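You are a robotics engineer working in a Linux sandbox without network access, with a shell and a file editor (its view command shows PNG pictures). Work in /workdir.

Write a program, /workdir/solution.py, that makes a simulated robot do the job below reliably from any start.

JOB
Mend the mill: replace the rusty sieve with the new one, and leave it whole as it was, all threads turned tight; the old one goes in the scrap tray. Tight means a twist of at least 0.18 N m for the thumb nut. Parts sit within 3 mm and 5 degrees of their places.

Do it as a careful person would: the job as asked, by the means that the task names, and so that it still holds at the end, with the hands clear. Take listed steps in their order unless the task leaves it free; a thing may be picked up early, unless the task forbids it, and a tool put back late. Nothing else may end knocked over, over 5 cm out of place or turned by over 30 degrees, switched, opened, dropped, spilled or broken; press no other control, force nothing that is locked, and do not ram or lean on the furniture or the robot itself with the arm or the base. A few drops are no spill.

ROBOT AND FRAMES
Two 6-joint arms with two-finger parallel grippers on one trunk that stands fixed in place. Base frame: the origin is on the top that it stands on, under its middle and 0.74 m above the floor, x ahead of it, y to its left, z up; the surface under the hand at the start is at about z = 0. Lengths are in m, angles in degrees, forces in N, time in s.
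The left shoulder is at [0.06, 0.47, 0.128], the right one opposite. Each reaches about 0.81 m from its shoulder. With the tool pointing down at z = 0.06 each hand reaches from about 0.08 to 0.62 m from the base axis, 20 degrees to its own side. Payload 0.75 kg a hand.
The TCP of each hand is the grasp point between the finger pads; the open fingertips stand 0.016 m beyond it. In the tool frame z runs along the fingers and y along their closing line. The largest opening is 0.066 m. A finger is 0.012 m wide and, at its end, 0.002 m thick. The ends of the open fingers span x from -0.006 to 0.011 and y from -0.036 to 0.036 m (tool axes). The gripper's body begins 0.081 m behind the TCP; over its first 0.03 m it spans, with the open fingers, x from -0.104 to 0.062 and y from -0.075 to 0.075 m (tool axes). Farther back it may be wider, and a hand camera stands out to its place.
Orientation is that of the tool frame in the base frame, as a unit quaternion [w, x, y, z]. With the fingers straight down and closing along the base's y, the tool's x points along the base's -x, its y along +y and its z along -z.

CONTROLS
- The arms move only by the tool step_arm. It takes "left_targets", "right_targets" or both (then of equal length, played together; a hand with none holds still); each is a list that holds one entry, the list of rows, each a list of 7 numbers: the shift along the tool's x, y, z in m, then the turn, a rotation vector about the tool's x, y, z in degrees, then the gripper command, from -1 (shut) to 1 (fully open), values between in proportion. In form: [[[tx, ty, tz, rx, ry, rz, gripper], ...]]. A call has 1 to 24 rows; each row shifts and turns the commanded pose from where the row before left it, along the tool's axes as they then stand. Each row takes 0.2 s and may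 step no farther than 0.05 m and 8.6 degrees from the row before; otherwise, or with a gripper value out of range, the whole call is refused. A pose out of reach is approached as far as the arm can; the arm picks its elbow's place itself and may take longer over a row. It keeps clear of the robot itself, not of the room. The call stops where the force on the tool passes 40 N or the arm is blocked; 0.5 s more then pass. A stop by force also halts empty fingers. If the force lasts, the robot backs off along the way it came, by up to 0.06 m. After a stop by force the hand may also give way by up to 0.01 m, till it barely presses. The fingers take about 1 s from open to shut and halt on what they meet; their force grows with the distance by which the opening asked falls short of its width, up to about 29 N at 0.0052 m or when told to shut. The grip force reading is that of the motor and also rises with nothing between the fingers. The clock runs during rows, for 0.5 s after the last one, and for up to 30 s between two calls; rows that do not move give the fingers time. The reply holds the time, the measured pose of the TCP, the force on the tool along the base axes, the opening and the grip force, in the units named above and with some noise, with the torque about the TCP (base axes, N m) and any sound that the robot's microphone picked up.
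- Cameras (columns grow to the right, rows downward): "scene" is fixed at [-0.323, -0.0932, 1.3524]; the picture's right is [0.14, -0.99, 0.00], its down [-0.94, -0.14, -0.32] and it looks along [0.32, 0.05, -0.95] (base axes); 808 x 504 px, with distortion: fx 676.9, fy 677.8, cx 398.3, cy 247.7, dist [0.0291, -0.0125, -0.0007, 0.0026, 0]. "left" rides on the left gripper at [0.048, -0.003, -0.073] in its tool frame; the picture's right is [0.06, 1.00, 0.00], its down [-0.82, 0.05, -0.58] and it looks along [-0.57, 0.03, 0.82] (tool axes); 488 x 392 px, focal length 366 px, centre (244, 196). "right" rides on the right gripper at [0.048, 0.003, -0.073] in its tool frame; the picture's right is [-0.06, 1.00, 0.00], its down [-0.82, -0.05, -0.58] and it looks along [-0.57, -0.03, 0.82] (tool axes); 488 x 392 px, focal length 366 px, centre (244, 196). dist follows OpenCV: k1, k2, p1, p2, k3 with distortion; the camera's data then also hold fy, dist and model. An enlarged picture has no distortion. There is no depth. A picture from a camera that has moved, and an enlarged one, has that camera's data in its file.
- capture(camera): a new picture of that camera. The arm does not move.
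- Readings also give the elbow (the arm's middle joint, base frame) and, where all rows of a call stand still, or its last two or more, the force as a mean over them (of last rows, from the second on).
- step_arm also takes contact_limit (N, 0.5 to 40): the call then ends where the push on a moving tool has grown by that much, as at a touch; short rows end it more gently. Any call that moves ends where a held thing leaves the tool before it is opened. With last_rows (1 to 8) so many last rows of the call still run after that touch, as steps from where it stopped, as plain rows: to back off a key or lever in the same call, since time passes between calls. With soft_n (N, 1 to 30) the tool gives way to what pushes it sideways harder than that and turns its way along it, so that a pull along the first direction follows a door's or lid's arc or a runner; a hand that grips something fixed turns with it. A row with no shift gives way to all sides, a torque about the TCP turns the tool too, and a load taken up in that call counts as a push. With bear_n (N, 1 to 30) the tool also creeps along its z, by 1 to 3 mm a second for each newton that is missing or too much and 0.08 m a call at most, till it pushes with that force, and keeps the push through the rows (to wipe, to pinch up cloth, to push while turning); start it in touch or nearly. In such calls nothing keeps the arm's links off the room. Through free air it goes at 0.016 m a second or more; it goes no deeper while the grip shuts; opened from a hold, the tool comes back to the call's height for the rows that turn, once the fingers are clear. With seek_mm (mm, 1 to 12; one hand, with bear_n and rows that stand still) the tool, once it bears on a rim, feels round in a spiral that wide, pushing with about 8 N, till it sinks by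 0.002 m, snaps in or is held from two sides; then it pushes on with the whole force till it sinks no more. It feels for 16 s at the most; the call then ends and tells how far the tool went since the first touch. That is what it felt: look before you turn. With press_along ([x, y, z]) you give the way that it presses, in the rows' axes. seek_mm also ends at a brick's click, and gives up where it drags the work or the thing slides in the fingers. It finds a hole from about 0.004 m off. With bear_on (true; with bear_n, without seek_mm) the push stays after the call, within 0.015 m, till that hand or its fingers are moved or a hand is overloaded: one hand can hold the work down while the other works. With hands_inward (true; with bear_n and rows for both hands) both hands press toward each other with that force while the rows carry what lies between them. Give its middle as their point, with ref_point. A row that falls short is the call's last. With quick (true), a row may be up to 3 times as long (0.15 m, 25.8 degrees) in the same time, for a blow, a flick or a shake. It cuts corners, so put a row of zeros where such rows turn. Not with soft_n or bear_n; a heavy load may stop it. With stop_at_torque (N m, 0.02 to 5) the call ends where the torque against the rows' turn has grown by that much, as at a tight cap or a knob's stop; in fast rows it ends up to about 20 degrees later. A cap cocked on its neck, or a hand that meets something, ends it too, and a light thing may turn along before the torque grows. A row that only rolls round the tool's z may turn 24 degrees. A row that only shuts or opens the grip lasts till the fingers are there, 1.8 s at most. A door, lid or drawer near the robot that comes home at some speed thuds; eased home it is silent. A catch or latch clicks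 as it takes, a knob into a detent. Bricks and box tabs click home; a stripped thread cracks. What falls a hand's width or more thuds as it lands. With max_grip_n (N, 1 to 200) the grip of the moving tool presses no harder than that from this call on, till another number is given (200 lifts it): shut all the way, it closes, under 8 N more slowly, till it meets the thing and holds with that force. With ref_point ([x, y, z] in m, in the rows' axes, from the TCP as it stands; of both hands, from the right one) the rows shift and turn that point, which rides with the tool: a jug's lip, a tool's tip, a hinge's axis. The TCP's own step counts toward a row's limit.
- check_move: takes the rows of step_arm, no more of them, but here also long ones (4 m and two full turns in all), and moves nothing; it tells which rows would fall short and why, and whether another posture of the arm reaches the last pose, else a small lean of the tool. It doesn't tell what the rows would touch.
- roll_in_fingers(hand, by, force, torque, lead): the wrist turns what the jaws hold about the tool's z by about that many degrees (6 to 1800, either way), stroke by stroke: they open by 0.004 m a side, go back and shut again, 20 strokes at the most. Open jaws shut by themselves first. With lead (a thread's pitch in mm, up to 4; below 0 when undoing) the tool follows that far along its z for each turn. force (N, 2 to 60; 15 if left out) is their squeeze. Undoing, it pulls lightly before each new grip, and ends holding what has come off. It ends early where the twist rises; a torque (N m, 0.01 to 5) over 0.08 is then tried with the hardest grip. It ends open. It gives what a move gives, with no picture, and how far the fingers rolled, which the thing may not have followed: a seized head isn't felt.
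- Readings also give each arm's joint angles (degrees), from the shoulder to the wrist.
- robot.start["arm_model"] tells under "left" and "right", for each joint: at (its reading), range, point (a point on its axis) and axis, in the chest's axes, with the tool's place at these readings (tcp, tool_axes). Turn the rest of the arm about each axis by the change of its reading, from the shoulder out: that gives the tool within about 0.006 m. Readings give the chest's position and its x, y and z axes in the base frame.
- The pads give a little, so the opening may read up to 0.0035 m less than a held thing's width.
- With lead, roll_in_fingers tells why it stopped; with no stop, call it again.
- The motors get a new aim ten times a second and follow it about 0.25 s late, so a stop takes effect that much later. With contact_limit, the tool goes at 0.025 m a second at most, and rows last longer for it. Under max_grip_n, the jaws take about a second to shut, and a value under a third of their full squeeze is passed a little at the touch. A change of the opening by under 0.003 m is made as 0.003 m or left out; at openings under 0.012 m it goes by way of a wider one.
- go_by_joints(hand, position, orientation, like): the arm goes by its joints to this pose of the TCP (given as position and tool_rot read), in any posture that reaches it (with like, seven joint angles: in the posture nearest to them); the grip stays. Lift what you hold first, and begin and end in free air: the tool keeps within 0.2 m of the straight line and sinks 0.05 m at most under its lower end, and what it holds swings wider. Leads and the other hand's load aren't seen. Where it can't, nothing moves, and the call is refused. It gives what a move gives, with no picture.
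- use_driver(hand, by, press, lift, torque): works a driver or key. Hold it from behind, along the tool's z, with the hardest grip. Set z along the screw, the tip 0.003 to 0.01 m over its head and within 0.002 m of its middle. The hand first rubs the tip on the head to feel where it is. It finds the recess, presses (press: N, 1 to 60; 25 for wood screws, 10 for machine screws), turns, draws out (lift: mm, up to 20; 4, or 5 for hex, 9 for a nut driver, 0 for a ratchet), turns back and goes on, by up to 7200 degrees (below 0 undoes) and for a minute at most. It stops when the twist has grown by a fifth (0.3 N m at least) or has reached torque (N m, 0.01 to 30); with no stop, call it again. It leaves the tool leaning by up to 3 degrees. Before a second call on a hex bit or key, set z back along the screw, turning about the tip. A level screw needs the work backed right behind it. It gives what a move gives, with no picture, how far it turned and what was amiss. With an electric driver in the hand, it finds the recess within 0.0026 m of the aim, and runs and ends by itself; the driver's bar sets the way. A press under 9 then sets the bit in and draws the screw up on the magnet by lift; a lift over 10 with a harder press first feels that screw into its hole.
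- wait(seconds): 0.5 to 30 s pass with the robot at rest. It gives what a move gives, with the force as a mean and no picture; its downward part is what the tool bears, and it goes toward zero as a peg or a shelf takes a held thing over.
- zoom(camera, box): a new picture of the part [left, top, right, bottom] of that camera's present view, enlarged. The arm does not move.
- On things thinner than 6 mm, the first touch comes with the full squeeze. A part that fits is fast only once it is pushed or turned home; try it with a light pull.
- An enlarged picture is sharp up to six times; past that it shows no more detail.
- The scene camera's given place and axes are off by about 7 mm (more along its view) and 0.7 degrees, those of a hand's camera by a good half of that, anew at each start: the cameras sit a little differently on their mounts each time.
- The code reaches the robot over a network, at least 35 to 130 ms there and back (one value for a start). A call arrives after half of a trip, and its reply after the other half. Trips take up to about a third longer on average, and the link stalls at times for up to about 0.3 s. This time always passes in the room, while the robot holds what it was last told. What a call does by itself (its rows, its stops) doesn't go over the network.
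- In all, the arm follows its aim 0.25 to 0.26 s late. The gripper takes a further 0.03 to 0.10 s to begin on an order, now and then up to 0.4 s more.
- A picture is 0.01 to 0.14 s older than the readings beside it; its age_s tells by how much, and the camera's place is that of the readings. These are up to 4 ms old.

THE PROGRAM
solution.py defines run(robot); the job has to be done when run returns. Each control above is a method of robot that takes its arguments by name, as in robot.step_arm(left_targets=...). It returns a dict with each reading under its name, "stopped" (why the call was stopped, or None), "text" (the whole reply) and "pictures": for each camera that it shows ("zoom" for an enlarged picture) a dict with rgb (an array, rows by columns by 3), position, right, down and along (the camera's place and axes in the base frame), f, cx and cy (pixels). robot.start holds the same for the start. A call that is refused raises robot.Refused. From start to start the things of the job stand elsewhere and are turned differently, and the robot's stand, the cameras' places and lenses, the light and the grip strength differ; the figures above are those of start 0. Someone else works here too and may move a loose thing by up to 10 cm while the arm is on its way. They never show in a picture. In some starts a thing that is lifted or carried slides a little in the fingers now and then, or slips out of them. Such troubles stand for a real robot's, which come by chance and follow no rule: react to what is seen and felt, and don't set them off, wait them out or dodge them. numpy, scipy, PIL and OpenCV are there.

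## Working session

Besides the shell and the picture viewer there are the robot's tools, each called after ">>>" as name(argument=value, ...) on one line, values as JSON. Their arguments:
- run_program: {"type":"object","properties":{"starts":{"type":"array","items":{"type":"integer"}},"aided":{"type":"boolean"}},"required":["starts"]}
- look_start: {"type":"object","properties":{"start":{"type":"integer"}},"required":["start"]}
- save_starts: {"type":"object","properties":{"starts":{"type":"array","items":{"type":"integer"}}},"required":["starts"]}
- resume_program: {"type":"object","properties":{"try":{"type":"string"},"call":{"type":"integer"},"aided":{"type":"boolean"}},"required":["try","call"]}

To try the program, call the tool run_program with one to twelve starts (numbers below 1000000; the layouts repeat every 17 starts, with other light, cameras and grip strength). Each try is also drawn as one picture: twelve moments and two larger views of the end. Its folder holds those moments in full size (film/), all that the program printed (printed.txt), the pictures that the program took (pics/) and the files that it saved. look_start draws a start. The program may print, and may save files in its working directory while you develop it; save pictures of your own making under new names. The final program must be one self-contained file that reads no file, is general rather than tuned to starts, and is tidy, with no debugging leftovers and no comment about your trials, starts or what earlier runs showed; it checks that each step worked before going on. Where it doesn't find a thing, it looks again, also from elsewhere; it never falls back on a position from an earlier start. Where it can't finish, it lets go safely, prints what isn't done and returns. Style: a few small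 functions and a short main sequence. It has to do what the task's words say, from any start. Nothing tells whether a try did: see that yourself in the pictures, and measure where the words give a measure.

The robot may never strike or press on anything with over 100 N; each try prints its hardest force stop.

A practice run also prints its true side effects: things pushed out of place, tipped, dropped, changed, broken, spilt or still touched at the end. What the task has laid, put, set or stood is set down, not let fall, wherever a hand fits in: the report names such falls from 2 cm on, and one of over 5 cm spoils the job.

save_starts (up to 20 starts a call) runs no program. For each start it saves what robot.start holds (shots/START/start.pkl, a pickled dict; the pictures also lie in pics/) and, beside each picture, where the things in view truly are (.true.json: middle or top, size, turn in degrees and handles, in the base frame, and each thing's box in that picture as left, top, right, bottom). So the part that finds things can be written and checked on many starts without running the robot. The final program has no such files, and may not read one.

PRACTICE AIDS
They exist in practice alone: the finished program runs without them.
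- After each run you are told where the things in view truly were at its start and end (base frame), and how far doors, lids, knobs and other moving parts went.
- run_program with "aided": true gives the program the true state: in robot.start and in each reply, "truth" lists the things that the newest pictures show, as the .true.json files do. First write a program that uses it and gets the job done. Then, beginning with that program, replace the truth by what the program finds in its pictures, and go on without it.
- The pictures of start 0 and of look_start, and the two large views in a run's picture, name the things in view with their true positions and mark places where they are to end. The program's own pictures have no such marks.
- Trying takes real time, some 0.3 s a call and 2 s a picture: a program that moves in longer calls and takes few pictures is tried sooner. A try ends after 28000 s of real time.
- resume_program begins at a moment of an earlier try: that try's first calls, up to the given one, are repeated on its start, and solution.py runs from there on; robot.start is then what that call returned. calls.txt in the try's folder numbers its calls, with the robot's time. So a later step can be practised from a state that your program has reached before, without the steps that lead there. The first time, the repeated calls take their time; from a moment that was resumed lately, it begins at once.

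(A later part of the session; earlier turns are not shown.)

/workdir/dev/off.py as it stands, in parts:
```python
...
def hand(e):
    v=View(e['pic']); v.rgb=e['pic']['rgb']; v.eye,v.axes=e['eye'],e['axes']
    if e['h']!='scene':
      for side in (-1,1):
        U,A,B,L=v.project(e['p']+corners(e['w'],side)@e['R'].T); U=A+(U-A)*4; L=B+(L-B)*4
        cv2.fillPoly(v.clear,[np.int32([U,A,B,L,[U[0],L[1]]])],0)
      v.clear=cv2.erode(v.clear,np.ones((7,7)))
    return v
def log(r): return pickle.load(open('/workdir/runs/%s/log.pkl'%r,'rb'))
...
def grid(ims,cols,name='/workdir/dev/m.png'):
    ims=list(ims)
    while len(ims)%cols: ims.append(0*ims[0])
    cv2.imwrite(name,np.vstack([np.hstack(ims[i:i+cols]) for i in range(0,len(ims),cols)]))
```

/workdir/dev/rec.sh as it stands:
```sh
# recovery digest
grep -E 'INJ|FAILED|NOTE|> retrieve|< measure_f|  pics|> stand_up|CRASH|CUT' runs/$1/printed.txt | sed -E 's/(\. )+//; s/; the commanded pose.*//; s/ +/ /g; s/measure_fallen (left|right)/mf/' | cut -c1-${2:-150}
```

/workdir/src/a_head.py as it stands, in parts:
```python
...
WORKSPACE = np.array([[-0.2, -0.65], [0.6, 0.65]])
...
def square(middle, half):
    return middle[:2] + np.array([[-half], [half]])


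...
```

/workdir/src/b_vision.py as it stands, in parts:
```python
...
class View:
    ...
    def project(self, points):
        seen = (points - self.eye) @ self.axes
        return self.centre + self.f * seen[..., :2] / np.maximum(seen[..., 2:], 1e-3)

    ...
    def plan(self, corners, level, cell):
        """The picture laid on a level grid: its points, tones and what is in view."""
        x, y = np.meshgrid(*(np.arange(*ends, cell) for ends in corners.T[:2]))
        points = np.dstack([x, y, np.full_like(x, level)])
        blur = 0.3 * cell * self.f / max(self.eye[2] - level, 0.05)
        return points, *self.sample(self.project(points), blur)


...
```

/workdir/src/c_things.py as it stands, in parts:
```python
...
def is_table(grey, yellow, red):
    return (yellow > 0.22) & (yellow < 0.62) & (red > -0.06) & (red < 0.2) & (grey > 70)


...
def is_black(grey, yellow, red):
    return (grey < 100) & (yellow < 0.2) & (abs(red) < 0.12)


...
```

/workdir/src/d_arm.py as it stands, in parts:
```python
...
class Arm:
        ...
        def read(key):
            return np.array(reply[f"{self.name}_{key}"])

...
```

```bash
cd /workdir; r=$(ls runs | tail -1); echo $r; sh dev/rec.sh $r | head -60
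```

```text
021_start20
 253.5 #233 > retrieve thumb nut
 274.9 #255 INJECTED DROP thumb nut
 278.2 #257 FAILED the thumb nut slipped from the fingers
 280.6 #258 > retrieve thumb nut
 293.6 #270 pics 7 .. {'centre': [0.174, 0.085, 0.054], 'yaw': 20.0, 'tilt': 90}
 310.0 #283 pics 13 .. {'centre': [0.174, 0.085, 0.054], 'yaw': 20.0, 'tilt': 90}
 325.9 #296 pics 19 .. {'centre': [0.174, 0.085, 0.054], 'yaw': 20.0, 'tilt': 90}
 342.9 #309 pics 26 .. {'centre': [0.174, 0.085, 0.054], 'yaw': 20.0, 'tilt': 90}
 369.1 #329 pics 34 .. {'centre': [0.174, 0.085, 0.054], 'yaw': 20.0, 'tilt': 90}
 407.2 #357 pics 45 .. {'centre': [0.174, 0.085, 0.054], 'yaw': 20.0, 'tilt': 90}
 442.1 #387 INJECTED DROP brass collar
 445.3 #389 FAILED the brass collar slipped from the fingers
 447.9 #390 > retrieve thumb nut
 460.8 #402 pics 59 .. {'centre': [0.172, 0.086, 0.054], 'yaw': 19.0, 'tilt': 90}
 476.8 #415 pics 65 .. {'centre': [0.172, 0.086, 0.054], 'yaw': 19.0, 'tilt': 90}
 493.9 #428 pics 71 .. {'centre': [0.172, 0.086, 0.054], 'yaw': 19.0, 'tilt': 90}
 510.6 #441 pics 78 .. {'centre': [0.172, 0.086, 0.054], 'yaw': 19.0, 'tilt': 90}
 530.0 #459 pics 84 .. {'centre': [0.172, 0.086, 0.054], 'yaw': 19.0, 'tilt': 90}
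 569.6 #490 pics 97 .. {'centre': [0.172, 0.086, 0.054], 'yaw': 19.0, 'tilt': 90}
 585.6 #502 pics 102 .. {'centre': [0.172, 0.086, 0.054], 'yaw': 19.0, 'tilt': 90}
 620.2 #532 NOTE ['stopped in row 1 (left hand): the held thing left the tool
 620.2 #532 FAILED the crank slipped from the fingers
 630.3 #539 > retrieve crank
 642.8 #551 pics 116 .. {'centre': [0.18, 0.014, 0.107], 'yaw': -113.0, 'tilt': 21}
 663.7 #566 < mf crank [180.9 -52.2 40. ] = [163.6 -43. 120.7] [-165. -364. 916.7]
 663.7 #566 pics 122 .. {'centre': [0.18, 0.014, 0.107], 'yaw': -113.0, 'tilt': 21}
 675.5 #575 < mf crank [163.6 -43. 120.7] = [163.9 -43.1 121. ] [-165. -364. 916.7]
 675.5 #575 pics 126 .. {'centre': [0.18, 0.014, 0.107], 'yaw': -113.0, 'tilt': 21}
 675.5 #575 > stand_up right crank [163.9 -43.1 121. ] [-165. -364. 916.7]
 714.2 #609 > retrieve crank
 726.6 #619 > retrieve thumb nut
 739.2 #631 pics 135 .. {'centre': [0.173, 0.085, 0.054], 'yaw': 22.0, 'tilt': 90}
 756.0 #644 pics 141 .. {'centre': [0.173, 0.085, 0.054], 'yaw': 22.0, 'tilt': 90}
 775.1 #657 pics 147 .. {'centre': [0.173, 0.085, 0.054], 'yaw': 22.0, 'tilt': 90}
 791.9 #670 pics 154 .. {'centre': [0.173, 0.085, 0.054], 'yaw': 22.0, 'tilt': 90}
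 811.6 #688 pics 160 .. {'centre': [0.173, 0.085, 0.054], 'yaw': 22.0, 'tilt': 90}
 832.6 #707 pics 169 .. {'centre': [0.173, 0.085, 0.054], 'yaw': 22.0, 'tilt': 90}
 856.9 #727 pics 178 .. {'centre': [0.173, 0.085, 0.054], 'yaw': 22.0, 'tilt': 90}
 865.9 #735 FAILED the thumb nut was not found
 865.9 #735 CUT SHORT
```

```bash
cd /workdir; python3 dev/show.py 4 0.8 021_20:7,8,9,10,116,117,126,128,135,136,137,138
```

```text
(no output)
```

View /workdir/dev/m.png

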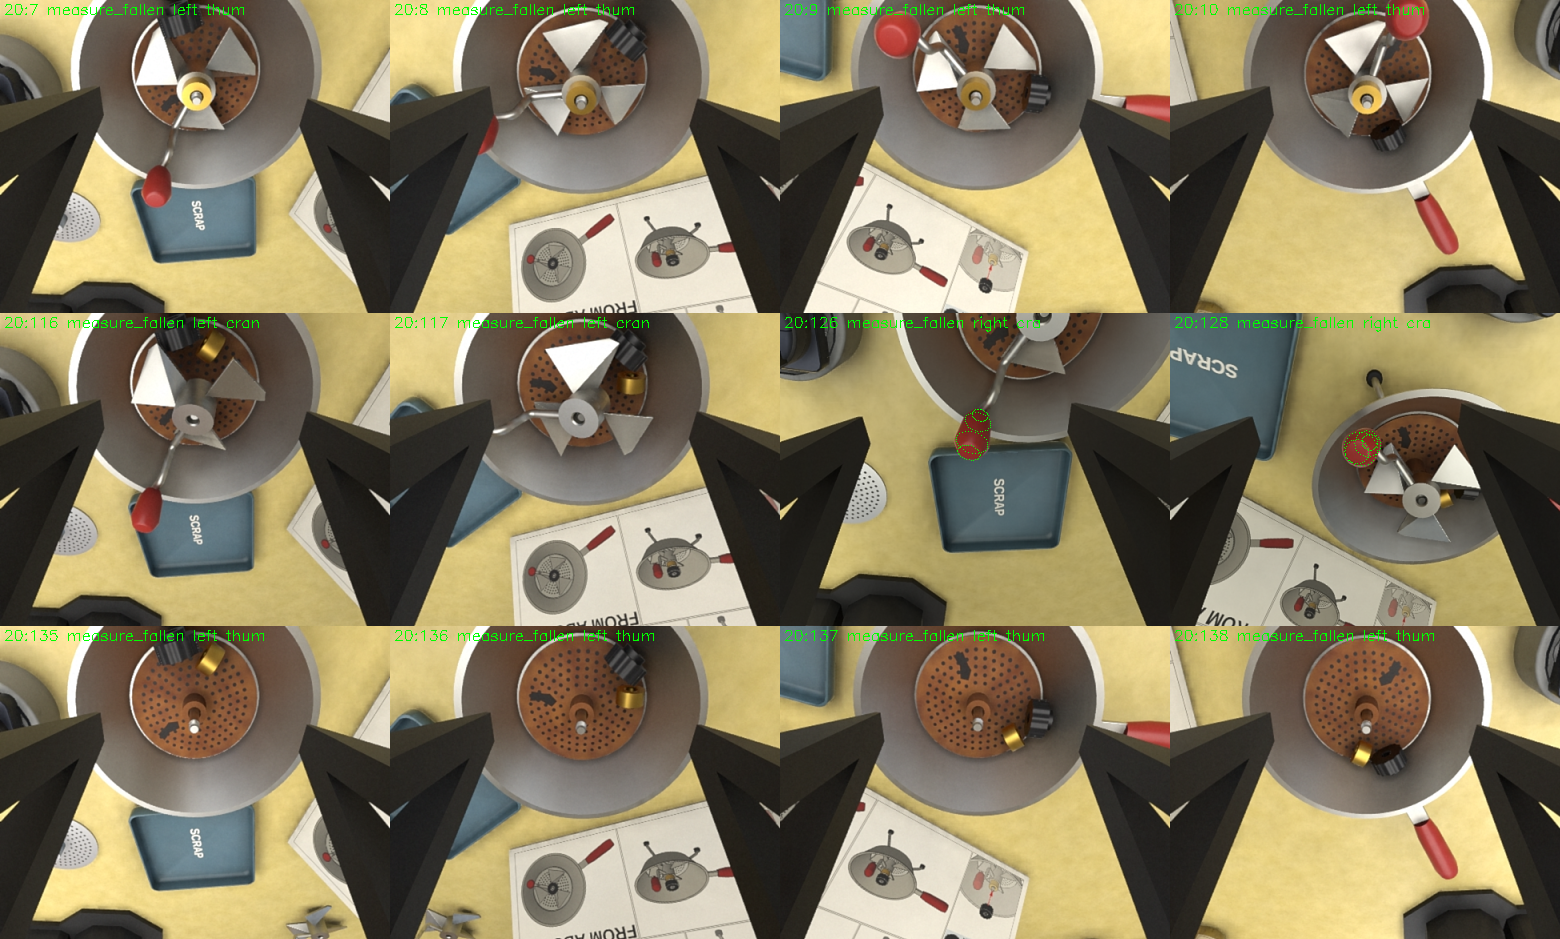

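```bash
cd /workdir; cat > dev/seg.py <<'E'
exec(open('/workdir/dev/off.py').read())
def darkest(grey, yellow, red):
    round_ = cv2.medianBlur(np.uint8(np.minimum(grey,255)), 71)
    return is_black(grey, yellow, red) & (grey < 0.72 * round_)
def dark2(grey, yellow, red):
    x=np.log(grey+1)+np.maximum(red,0)
    return (cv2.morphologyEx(x, cv2.MORPH_BLACKHAT, np.ones((51, 51))) > 0.4)&(grey<100)&(red<0.2)
ims=[]; L=log('021_start20')
for f in (None,is_black,darkest,dark2,is_brass):
  for i in (8,9,10,135,136,137,138):
    v=hand(L[i]); pts,t,cl=v.plan(square(np.array([.178,.08]),0.1),0.054,0.001)
    if f is None: im=cv2.remap(v.rgb[:,:,::-1],np.float32(v.project(pts)),None,1); im=np.uint8(255*(im/255.)**.6)
    else:
        m=cv2.medianBlur(np.uint8(f(*cv2.split(t))&cl),7)>0; im=np.dstack([np.uint8(np.clip(t[...,0]*1.3,0,255))]*3); im[m,1]=160
    ims.append(cv2.resize(im[50:150,50:150],(200,200)))
grid(ims,7)
E
python3 dev/seg.py; grep '> measure_fallen' runs/021_start20/printed.txt | cut -c18-100 | head -7
```

```text
easure_fallen left thumb nut [189.7  31.5  87.9]
easure_fallen left thumb nut [166.7  95.6  40. ]
easure_fallen left thumb nut [344.  557.5  -2.3]
easure_fallen left thumb nut [537.6 564.8   0.3]
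easure_fallen left thumb nut [275.9  43.3  40. ]
easure_fallen right thumb nut [142.4 -23.8  40. ]
easure_fallen left thumb nut [189.7  31.5  87.9]
```

View /workdir/dev/m.png

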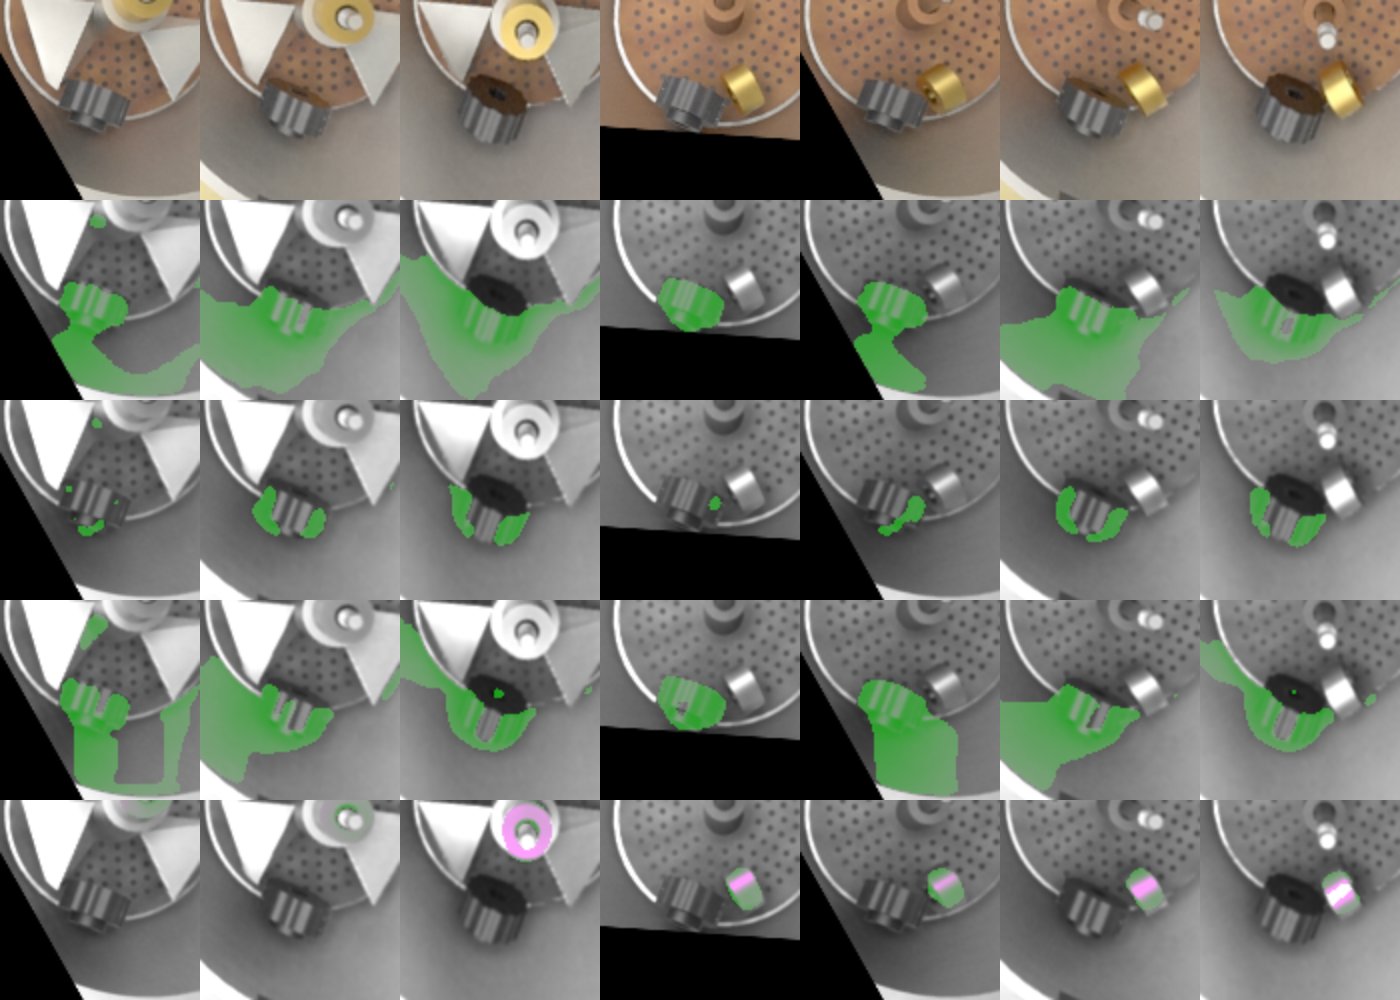

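```bash
cd /workdir; cat > dev/seg.py <<'E'
exec(open('/workdir/dev/off.py').read())
def morph(image, operation, size):
    return cv2.morphologyEx(np.float32(image), operation, cv2.getStructuringElement(cv2.MORPH_ELLIPSE, (size, size)))
def k1(grey, yellow, red):
    edged = morph(np.log(grey + 1)+red, cv2.MORPH_GRADIENT, 3) > 0.1
    dark = (grey < 42) | (edged & (grey < 120) & (yellow < 0.15) & (red < 0.12))
    return morph(morph(cv2.medianBlur(np.uint8(dark),5), cv2.MORPH_CLOSE, 11), cv2.MORPH_OPEN, 13) > 0
def k2(grey, yellow, red):
    edged = morph(np.log(grey + 1)+red, cv2.MORPH_BLACKHAT, 37) > 0.3
    dark = edged&((grey < 45) | ((yellow < 0.12) & (red < 0.1)))
    return morph(morph(cv2.medianBlur(np.uint8(dark),5), cv2.MORPH_CLOSE, 9), cv2.MORPH_OPEN, 13) > 0
ims=[]; L=log('021_start20'); L2=log('019_start18');L3=log('019_start30')
def tn(e): return np.array([t for t in e['truth'] if t['name']=='thumb nut'][0]['centre'])
E=[L[i] for i in (8,9,10,135,137,138,141,143)]+[e for l in (L2,L3) for e in l if e['tag'].startswith('locate') and 'nut' in e['tag']][:2]
for f in (None,k1,k2):
  for e in E:
    v=hand(e); c=tn(e); pts,t,cl=v.plan(square(c,0.1),c[2],0.001)
    if f is None: im=cv2.remap(v.rgb[:,:,::-1],np.float32(v.project(pts)),None,1); im=np.uint8(255*(im/255.)**.6)
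    else:
        m=cv2.medianBlur(np.uint8(f(*cv2.split(t))&cl),7)>0; im=np.dstack([np.uint8(np.clip(t[...,0]*1.3,0,255))]*3); im[m,1]=160
    ims.append(cv2.resize(im[60:140,60:140],(150,150)))
grid(ims,10); top=cv2.imread('dev/m.png'); ims=[]
for r in ('020_start0','020_start8','020_start20'):
    L=log(r); free=[False,False]
    for e in L:
        if e['tag'].startswith('map_room'):
            for k,level in enumerate((0,0.08)):
                p,t,c=hand(e).plan(WORKSPACE,level,0.005); free[k]=free[k]|np.pad((c&is_table(*cv2.split(t)))[2:-2,2:-2],2)
    lo,hi=(cv2.distanceTransform(cv2.medianBlur(np.uint8(f),3),cv2.DIST_L2,5) for f in free); room=np.minimum(.005*lo+.02,.005*hi+.01)
    im=np.uint8(np.dstack([free[0]*120,free[1]*120,(room>0.08)*120+(room>0.13)*130])); im[(np.arange(260)-130)%20==0]//=2; im[:,::20]//=2
    ims.append(cv2.resize(im.transpose(1,0,2)[::-1,::-1],(500,308)))
cv2.imwrite('dev/m.png',np.vstack([top,np.hstack(ims)]))
E
python3 dev/seg.py
```

```text
(no output)
```

View /workdir/dev/m.png

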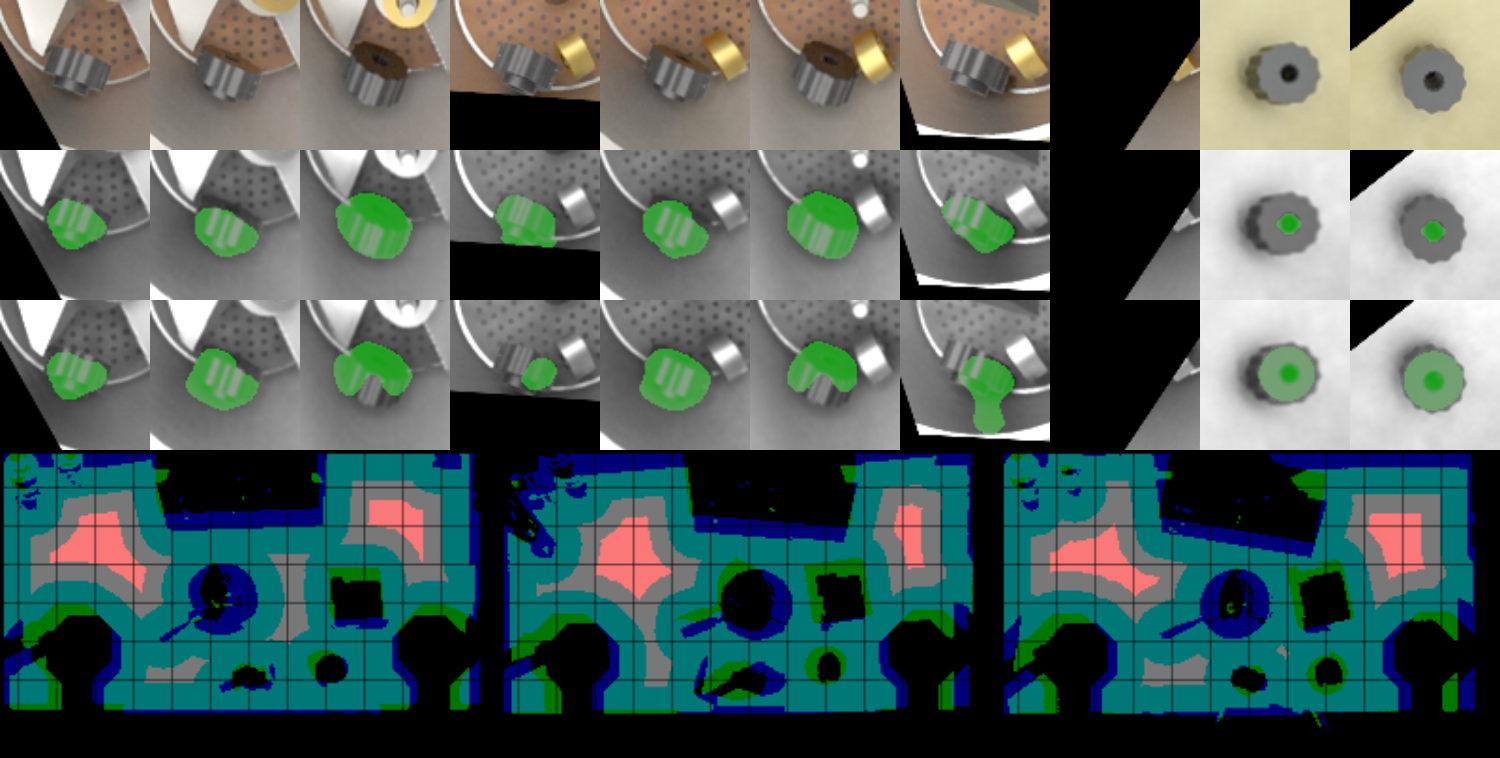

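```bash
cd /workdir && wc -l src/*.py && cat src/a_head.py src/b_vision.py
```

```text
   68 src/a_head.py
  248 src/b_vision.py
  117 src/c_things.py
  266 src/d_arm.py
  580 src/e_steps.py
 1279 total
"""Mend the food mill: take it apart, swap the sieve and put it together again.

Places are base-frame points in metres and angles are in degrees. The place of
a thing is the middle of its foot. A heading is the way in which a hand's
camera looks, seen from above.
"""
from dataclasses import dataclass
from itertools import product
from typing import Callable

import cv2
import numpy as np
from scipy.spatial.transform import Rotation

UP = np.array([0.0, 0.0, 1.0])
FLAT = np.array([1.0, 1.0, 0.0])
WORKSPACE = np.array([[-0.2, -0.65], [0.6, 0.65]])
ROBOT_FEET = [([0, 0, 0], 0.06), ([0.06, 0.47, 0], 0.1), ([0.06, -0.47, 0], 0.1)]


class Failed(Exception):
    """A step did not work."""


# ---------------------------------------------------------------- geometry

def turn(vector):
    return Rotation.from_rotvec(vector, degrees=True).as_matrix()


def turn_of(matrix):
    return Rotation.from_matrix(matrix).as_rotvec(degrees=True)


def unit(vector):
    return vector / np.linalg.norm(vector, axis=-1, keepdims=True)


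def span(vector):
    """Length as seen from above."""
    return np.hypot(vector[..., 0], vector[..., 1])


def bearing(vector):
    return np.degrees(np.arctan2(vector[1], vector[0]))


def toward(heading):
    return turn(heading * UP)[:, 0]


def wrap(angle):
    return (angle + 180) % 360 - 180


def tilt(axes):
    return np.degrees(np.arccos(np.clip(axes[2, 2], -1, 1)))


def square(middle, half):
    return middle[:2] + np.array([[-half], [half]])


def attitude(heading, lean=0.0):
    """Tool axes with the fingers down, their tips leaning toward the heading."""
    return turn(heading * UP) @ turn([0, 180 - lean, 0])


# ---------------------------------------------------------------- pictures

TABLE_HUE = np.float32([0.4, 0.09])


class View:
    """A picture as grey, yellowness and redness, less its colour cast, with its camera's pose."""

    def __init__(self, picture):
        self.f = picture["f"]
        self.centre = np.array([picture["cx"], picture["cy"]]) - 0.5
        self.eye = np.array(picture["position"])
        self.axes = np.array([picture[k] for k in ("right", "down", "along")]).T
        rgb = cv2.GaussianBlur(picture["rgb"].astype(np.float32), (0, 0), 0.75) + 12
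        red, green, blue = cv2.split(np.log(rgb))
        self.tones = cv2.merge([rgb.mean(axis=2), green - blue, red - green])
        cast = self.tones[..., 1:] - TABLE_HUE
        table = (abs(cast) < [0.16, 0.13]).all(axis=2) & (self.tones[..., 0] > 110)
        if table.mean() > 0.15:
            self.tones[..., 1:] -= np.median(cast[table], axis=0)
        self.clear = np.ones_like(red)
        self.surveyed = False

    def project(self, points):
        seen = (points - self.eye) @ self.axes
        return self.centre + self.f * seen[..., :2] / np.maximum(seen[..., 2:], 1e-3)

    def hide(self, pixels):
        cv2.fillConvexPoly(self.clear, cv2.convexHull(np.int32(pixels)), 0)
        cv2.polylines(self.clear, [cv2.convexHull(np.int32(pixels))], True, 0, 7)

    def sample(self, pixels, blur=0.0):
        """The tones at these pixels, and whether each is in clear view."""
        tones = cv2.GaussianBlur(self.tones, (0, 0), blur) if blur > 0.5 else self.tones
        maps = pixels.astype(np.float32), None, cv2.INTER_LINEAR
        return cv2.remap(tones, *maps), cv2.remap(self.clear, *maps) > 0.99

    def share(self, colour, middle, radius):
        """How much of what shows of a level circle has this colour."""
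        tones, clear = self.sample(self.project(middle + circle(radius, 0)[None, :, :3]))
        return np.sum(colour(*cv2.split(tones)) & clear) / max(clear.sum(), 1)

    def plan(self, corners, level, cell):
        """The picture laid on a level grid: its points, tones and what is in view."""
        x, y = np.meshgrid(*(np.arange(*ends, cell) for ends in corners.T[:2]))
        points = np.dstack([x, y, np.full_like(x, level)])
        blur = 0.3 * cell * self.f / max(self.eye[2] - level, 0.05)
        return points, *self.sample(self.project(points), blur)


# An outline has a row for each point: its place, its tangent and the kind of
# change that the picture shows across it.
ANY, LIGHTER, DARKER, YELLOWER = range(4)


def circle(radius, level, kind=ANY, count=96, lobes=0.0):
    angle = np.linspace(0, 2 * np.pi, count, endpoint=False)
    radius = radius + lobes * np.cos(12 * angle)
    points = np.c_[radius * np.cos(angle), radius * np.sin(angle), np.full(count, level)]
    tangents = unit(np.roll(points, -1, axis=0) - np.roll(points, 1, axis=0))
    return np.c_[points, tangents, np.full(count, kind)]


def line(start, end, kind, count=20):
    points = start + np.linspace(0.12, 0.88, count)[:, None] * (end - start)
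    return np.c_[points, np.tile(unit(end - start), (count, 1)), np.full(count, kind)]


def find_edges(view, pixels, normals, kinds, reach):
    """Along each normal: how far off the best edge is, its weight, and if it is in view."""
    steps = np.arange(-reach - 1.5, reach + 1.6, 0.5)
    tones, clear = view.sample(pixels[:, None] + steps[:, None] * normals[:, None])
    clear, steps = clear[:, 4:] & clear[:, :-4], steps[2:-2]
    grey, yellow, red = np.moveaxis(tones[:, 4:] - tones[:, :-4], 2, 0)
    grey = grey / (cv2.blur(tones[..., 0], (13, 1))[:, 2:-2] + 1)
    changes = [np.sqrt(grey ** 2 + yellow ** 2 + red ** 2), grey, -grey, yellow - np.maximum(red, 0)]
    rows = np.arange(len(pixels))
    change = np.stack(changes)[kinds.astype(int), rows] * clear
    middle = change[:, 1:-1]
    peaks = (middle >= change[:, :-2]) & (middle > change[:, 2:]) & clear[:, 2:] & clear[:, :-2]
    score = np.sqrt(np.maximum(middle, 0)) * peaks * np.exp(-0.5 * (steps[1:-1] / reach) ** 2)
    best = score.argmax(axis=1) + 1
    before, peak, after = (change[rows, best + k] for k in (-1, 0, 1))
    between = np.clip((after - before) / np.maximum(2 * peak - before - after, 1e-6), -1, 1)
    weights = np.clip((peak - 0.04) / 0.08, 0, 1) * (score.max(axis=1) > 0)
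    return steps[best] + 0.25 * between, weights, clear[:, len(steps) // 2]


@dataclass
class Fit:
    place: np.ndarray
    axes: np.ndarray
    quality: float  # share of the outline in view that lies on an edge
    seen: float  # share of the outline in view


def fit_outline(view, outline, place, axes, slack, reaches):
    """Shift and turn an outline, by about the slack, onto the picture's edges."""
    def pose(change):
        change = change * slack
        return place + change[:3], turn(change[3:]) @ axes

    def pixels(change, along=0.0):
        origin, frame = pose(change)
        return view.project(origin + (outline[:, :3] + along * outline[:, 3:6]) @ frame.T)

    change = np.zeros(6)
    for reach in reaches:
        now = pixels(change)
        normals = unit(pixels(change, 1e-4) - now)[:, ::-1] * [-1, 1]
        off, weights, seen = find_edges(view, now, normals, outline[:, 6], reach)
        slopes = np.array([((pixels(change + 1e-3 * e) - now) * normals).sum(axis=1) * 1e3
                           for e in np.eye(6)])
        step = np.zeros(6)
        for scale in np.geomspace(reach, max(reach / 8, 0.4), 6):
            trust = 0.3 * weights / (1 + ((off - step @ slopes) / scale) ** 2) ** 2 / scale ** 2
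            step = np.linalg.solve(slopes * trust @ slopes.T + np.eye(6),
                                   slopes * trust @ off - change)
        change += step
    hits = (abs(off - step @ slopes) < 0.8) & (weights > 0.2)
    return Fit(*pose(change), hits.sum() / max(seen.sum(), 20), seen.mean())


def ring_mean(values, clear, inner, outer, waves=0):
    """For each cell of a plan, the mean of the values on a ring round it."""
    y, x = np.mgrid[-outer:outer + 1, -outer:outer + 1]
    ring = np.clip(np.minimum(np.hypot(x, y) - inner, outer - np.hypot(x, y)) + 1, 0, 1)
    ring /= ring.sum()
    angle = waves * np.arctan2(y, x)

    def total(image, kernel):
        return cv2.filter2D(np.float32(image * clear), -1, kernel, borderType=cv2.BORDER_CONSTANT)

    found = total(np.real(values), ring * np.cos(angle))
    if waves:
        found += total(np.imag(values), ring * np.sin(angle))
    return found / np.maximum(total(1.0, ring), 0.45)


def likely_places(view, thing, level, corners):
    """Where discs of the thing's size and colour stand on this level, the likeliest first."""
    cells = 10
    points, tones, clear = view.plan(corners, level + thing.face, thing.radius / cells)
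    grey, yellow, red = cv2.split(tones)
    clear = cv2.erode(np.float32(clear), np.ones((3, 3)))
    tones = np.dstack([np.log(grey + 1), yellow, red])
    slope = (cv2.Sobel(tones, -1, 1, 0, ksize=5) + 1j * cv2.Sobel(tones, -1, 0, 1, ksize=5)) / 128
    grain = (slope ** 2).sum(axis=2) / ((abs(slope) ** 2).sum(axis=2) + 0.03 ** 2)
    edged = ring_mean(grain, clear, cells, cells, waves=2)
    coloured = ring_mean(thing.colour(grey, yellow, red), clear, 0, cells - 1)
    apart = ring_mean(is_ground(grey, yellow, red), clear, cells + 1, cells + 4)
    score = edged * np.minimum(coloured / 0.6, 1) * np.minimum(apart / thing.apart, 1)
    for place, radius in ROBOT_FEET:
        score *= span(points - place) > radius + thing.radius - 0.03
    for _ in range(3):
        best = np.unravel_index(score.argmax(), score.shape)
        if score[best] > 0.25:
            yield points[best] - thing.face * UP
        score *= span(points - points[best]) > thing.radius


def fit_thing(view, thing, place, axes=np.eye(3), rise=0.001, lean=0.5):
    """The best fit of the thing near this pose; rise and lean say how far off those may be."""
    pixel = np.linalg.norm(place + thing.face * UP - view.eye) / view.f
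    reach = np.clip((0.002 + 0.06 * thing.radius) / pixel, 3, 30)
    slack = np.array([0.004, 0.004, rise, lean, lean, 5.0 * (len(thing.yaws) > 1)])
    reaches = np.round(np.geomspace(reach, 2, 5))
    nudges = [0 * UP] + [0.003 * toward(way) for way in range(0, 360, 90)]
    return max((fit_outline(view, thing.outline, place + nudge, axes @ turn(yaw * UP), slack, reaches)
                for nudge in nudges for yaw in thing.yaws), key=lambda fit: fit.quality)


def patches(view, colour, level, corners, least):
    """The points, a millimetre apart, of each patch of this colour and the least area on a level."""
    points, tones, clear = view.plan(corners, level, 0.001)
    labels = cv2.connectedComponents(cv2.medianBlur(np.uint8(colour(*cv2.split(tones)) & clear), 7))[1]
    sizes = np.bincount(labels.ravel())
    return [points[labels == k] for k in np.argsort(-sizes) if k and sizes[k] > least * 1e6]


def find_square(view, thing, level, corners):
    for patch in patches(view, thing.colour, level + thing.face, corners, 0.003):
        middle, sides, yaw = cv2.minAreaRect(np.float32(patch[:, :2]))
        if np.allclose(sides, 2 * thing.radius, atol=0.018):
            return Fit(np.r_[middle, level], turn(yaw * UP), 1.0, 1.0)
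    return None


def find_in(view, thing, level, corners=WORKSPACE):
    """The thing, wherever it stands on this level in the picture, or None."""
    if thing.outline is None:
        return find_square(view, thing, level, corners)
    rise, lean = (0.002, 0.5) if view.surveyed else (0.01, 3.0)
    for place in likely_places(view, thing, level, corners):
        fit = Fit(place, np.eye(3), 1.0, 1.0)
        if thing.radius > 0.05:
            rim = circle(thing.radius, thing.face, YELLOWER)
            reach = np.ptp(view.project(place + rim[:, :3])[:, 0]) / 10
            fit = fit_outline(view, rim, place, fit.axes, np.array([0.01, 0.01, rise, lean, lean, 0]),
                              np.round(np.geomspace(np.clip(reach, 4, 40), 3, 5)))
        fit = fit_thing(view, thing, fit.place, fit.axes, rise, lean)
        if fit.quality > thing.quality:
            return fit
    return None


def red_bearing(view, middle, radius, least):
    """The bearing of a red patch of the least area about that far from the middle, or None."""
    for patch in patches(view, is_red, middle[2], square(middle, radius + 0.08), least):
        way = patch.mean(axis=0) - middle
        if abs(span(way) - radius) < 0.3 * radius:
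            return bearing(way)
    return None


def silhouettes(view, body, corners):
    """The patches of about the body's colour and size."""
    found = patches(view, body.colour, 0.04, corners, 0.35 * body.area)
    return [patch for patch in found if len(patch) < 2.3e6 * body.area]


def touching_planes(view, patch):
    """Planes through the camera that touch a patch: each one's outward normal and its offset."""
    ways = circle(1, 0, count=24)[:, :3]
    normals = unit(np.cross(patch[(patch @ ways.T).argmax(axis=0)] - view.eye, np.cross(UP, ways)))
    return np.c_[normals, normals @ view.eye]


def fit_body(planes, body):
    """How many of the planes the body can touch at once, with its middle and its axis then."""
    order = np.arange(1500)
    height = 1 - (order + 0.5) / len(order) * (2 if body.one_way_up else 1)
    axes = np.c_[np.cos(2.4 * order), np.sin(2.4 * order), height / np.sqrt(1 - height ** 2)]
    along = (unit(axes) @ planes[:, :3].T)[..., None]
    radii, levels = np.transpose(body.profile)
    offsets = planes[:, 3] - (radii * np.sqrt(1 - along ** 2) + levels * along).max(axis=2)
    terms, trust = np.c_[planes[:, :3], np.ones(len(planes))], np.ones_like(offsets)
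    for scale in np.geomspace(0.02, 0.0015, 7):
        weighted = terms.T * trust[:, None]
        # The unknowns are the middle and a small swelling of all the patches.
        answers = np.linalg.solve(weighted @ terms + np.diag([1e-6, 1e-6, 1e-6, 20]),
                                  weighted @ offsets[..., None])[..., 0]
        trust = 1 / (1 + ((offsets - answers @ terms.T) / scale) ** 2) ** 2
    scores = trust.sum(axis=1) * (abs(answers[:, 3]) < 0.0015)
    best = scores.argmax()
    return scores[best], answers[best, :3], unit(axes[best])
```

```bash
cd /workdir && cat src/c_things.py
```

```text
# ---------------------------------------------------------------- things

def is_table(grey, yellow, red):
    return (yellow > 0.22) & (yellow < 0.62) & (red > -0.06) & (red < 0.2) & (grey > 70)


def is_steel(grey, yellow, red):
    return (yellow < 0.25) & (abs(red) < 0.13) & (grey > 80)


def is_brass(grey, yellow, red):
    return (yellow + red > 0.72) & (red < 0.5 * yellow)


def is_rust(grey, yellow, red):
    return (red > 0.18) & (red < 0.65) & (red > 0.6 * yellow)


def is_black(grey, yellow, red):
    return (grey < 100) & (yellow < 0.2) & (abs(red) < 0.12)


def is_blue(grey, yellow, red):
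    return (red < -0.09) & (yellow < 0.05)


def is_red(grey, yellow, red):
    return red > 0.45 + 0.7 * np.maximum(yellow, 0)


def is_ground(grey, yellow, red):
    return is_table(grey, yellow, red) | is_blue(grey, yellow, red)


def perforated(colour):
    """A test for sheet of this colour with small holes in it, on a plan with millimetre cells."""
    def test(grey, yellow, red):
        dips = cv2.morphologyEx(np.log(grey + 1) + red, cv2.MORPH_BLACKHAT, np.ones((9, 9)))
        dips = dips > np.maximum(0.17, 0.4 * cv2.dilate(dips, np.ones((5, 5))))
        _, labels, boxes, _ = cv2.connectedComponentsWithStats(np.uint8(dips))
        holes = ((boxes[:, 2:4].max(axis=1) < 9) & (boxes[:, 4] > 2))[labels]
        holes &= cv2.blur(np.float32(colour(grey, yellow, red)), (9, 9)) > 0.4
        return cv2.morphologyEx(np.uint8(holes), cv2.MORPH_CLOSE,
                                cv2.getStructuringElement(cv2.MORPH_ELLIPSE, (19, 19))) > 0

    return test


def is_bowl(grey, yellow, red):
    return ((yellow < 0.27) & (red > -0.07) & (grey > 60)) | is_rust(grey, yellow, red)


@dataclass(frozen=True, eq=False)
class Thing:
    """A round thing. It is found by its face, a level disc, and gripped below its top."""
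    name: str
    colour: Callable
    radius: float
    face: float
    outline: np.ndarray = None
    width: float = 0.0
    top: float = 0.0
    depth: float = 0.0
    seat: float = 0.0  # height of its foot in the mill
    apart: float = 0.5  # share of the ground that shows round its face
    yaws: tuple = (0,)
    quality: float = 0.5
    girth: float = 0.057  # radius of its widest round part


def hub(radius, level):
    return np.vstack([circle(radius, level, count=64), circle(0.0055, level, count=24)])


def sieve(name, colour):
    outline = np.vstack([circle(0.0563, 0.004, count=240), hub(0.0105, 0.0245)])
    return Thing(name, colour, 0.0563, 0.004, outline, width=0.021, top=0.024, depth=0.014,
                 seat=0.036, quality=0.55)


POST_TOP = 0.091
MILL = Thing("mill", is_bowl, 0.0962, 0.084,
             np.vstack([circle(0.0962, 0.084, count=120), circle(0.0904, 0.0842, count=120),
                        circle(0.0588, 0.0361, DARKER)]), quality=0.45)
TRAY = Thing("scrap tray", is_blue, 0.081, 0.02)
NUT = Thing("thumb nut", is_black, 0.016, 0.019, circle(0.01605, 0.019, count=144, lobes=0.00057),
            width=0.0315, top=0.019, depth=0.014, seat=0.082, yaws=(0, 10, 20), quality=0.6, girth=0.017)
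COLLAR = Thing("brass collar", is_brass, 0.012, 0.012, hub(0.01195, 0.012),
               width=0.024, top=0.012, depth=0.008, seat=0.070, girth=0.013)
CRANK = Thing("crank", is_steel, 0.016, 0.032, hub(0.016, 0.032),
              width=0.032, top=0.032, depth=0.009, seat=0.038, apart=0.15, quality=0.62, girth=0.03)
OLD_SIEVE = sieve("rusty sieve", is_rust)
NEW_SIEVE = sieve("new sieve", is_steel)


@dataclass
class Body:
    """The round piece of a part by which it is found and gripped when it has fallen."""
    colour: Callable
    area: float  # as seen from most sides
    level: float  # height of its gripped middle over the part's foot
    profile: list  # radii, each with its height over that middle
    depth: float = 0.005  # how far past the middle the fingertips go
    swing: float = 33  # how far the hand may lean to stand the part up
    one_way_up: bool = False


KNOB = [(0.0058, -0.0227), (0.0092, -0.0154), (0.0109, 0.0042), (0.0075, 0.013)]
BODIES = {
    CRANK: Body(is_red, 0.0005, 0.084, KNOB, depth=0.008, swing=60, one_way_up=True),
    NUT: Body(is_black, 0.0009, 0.0095, [(0.0163, -0.0095), (0.0163, 0.0095)]),
    COLLAR: Body(is_brass, 0.00045, 0.006, [(0.012, -0.006), (0.012, 0.006)], depth=0.0035),
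    OLD_SIEVE: Body(perforated(is_rust), 0.006, 0.017, [(0.0461, -0.013)]),
    NEW_SIEVE: Body(perforated(is_steel), 0.006, 0.017, [(0.0461, -0.013)]),
}
```

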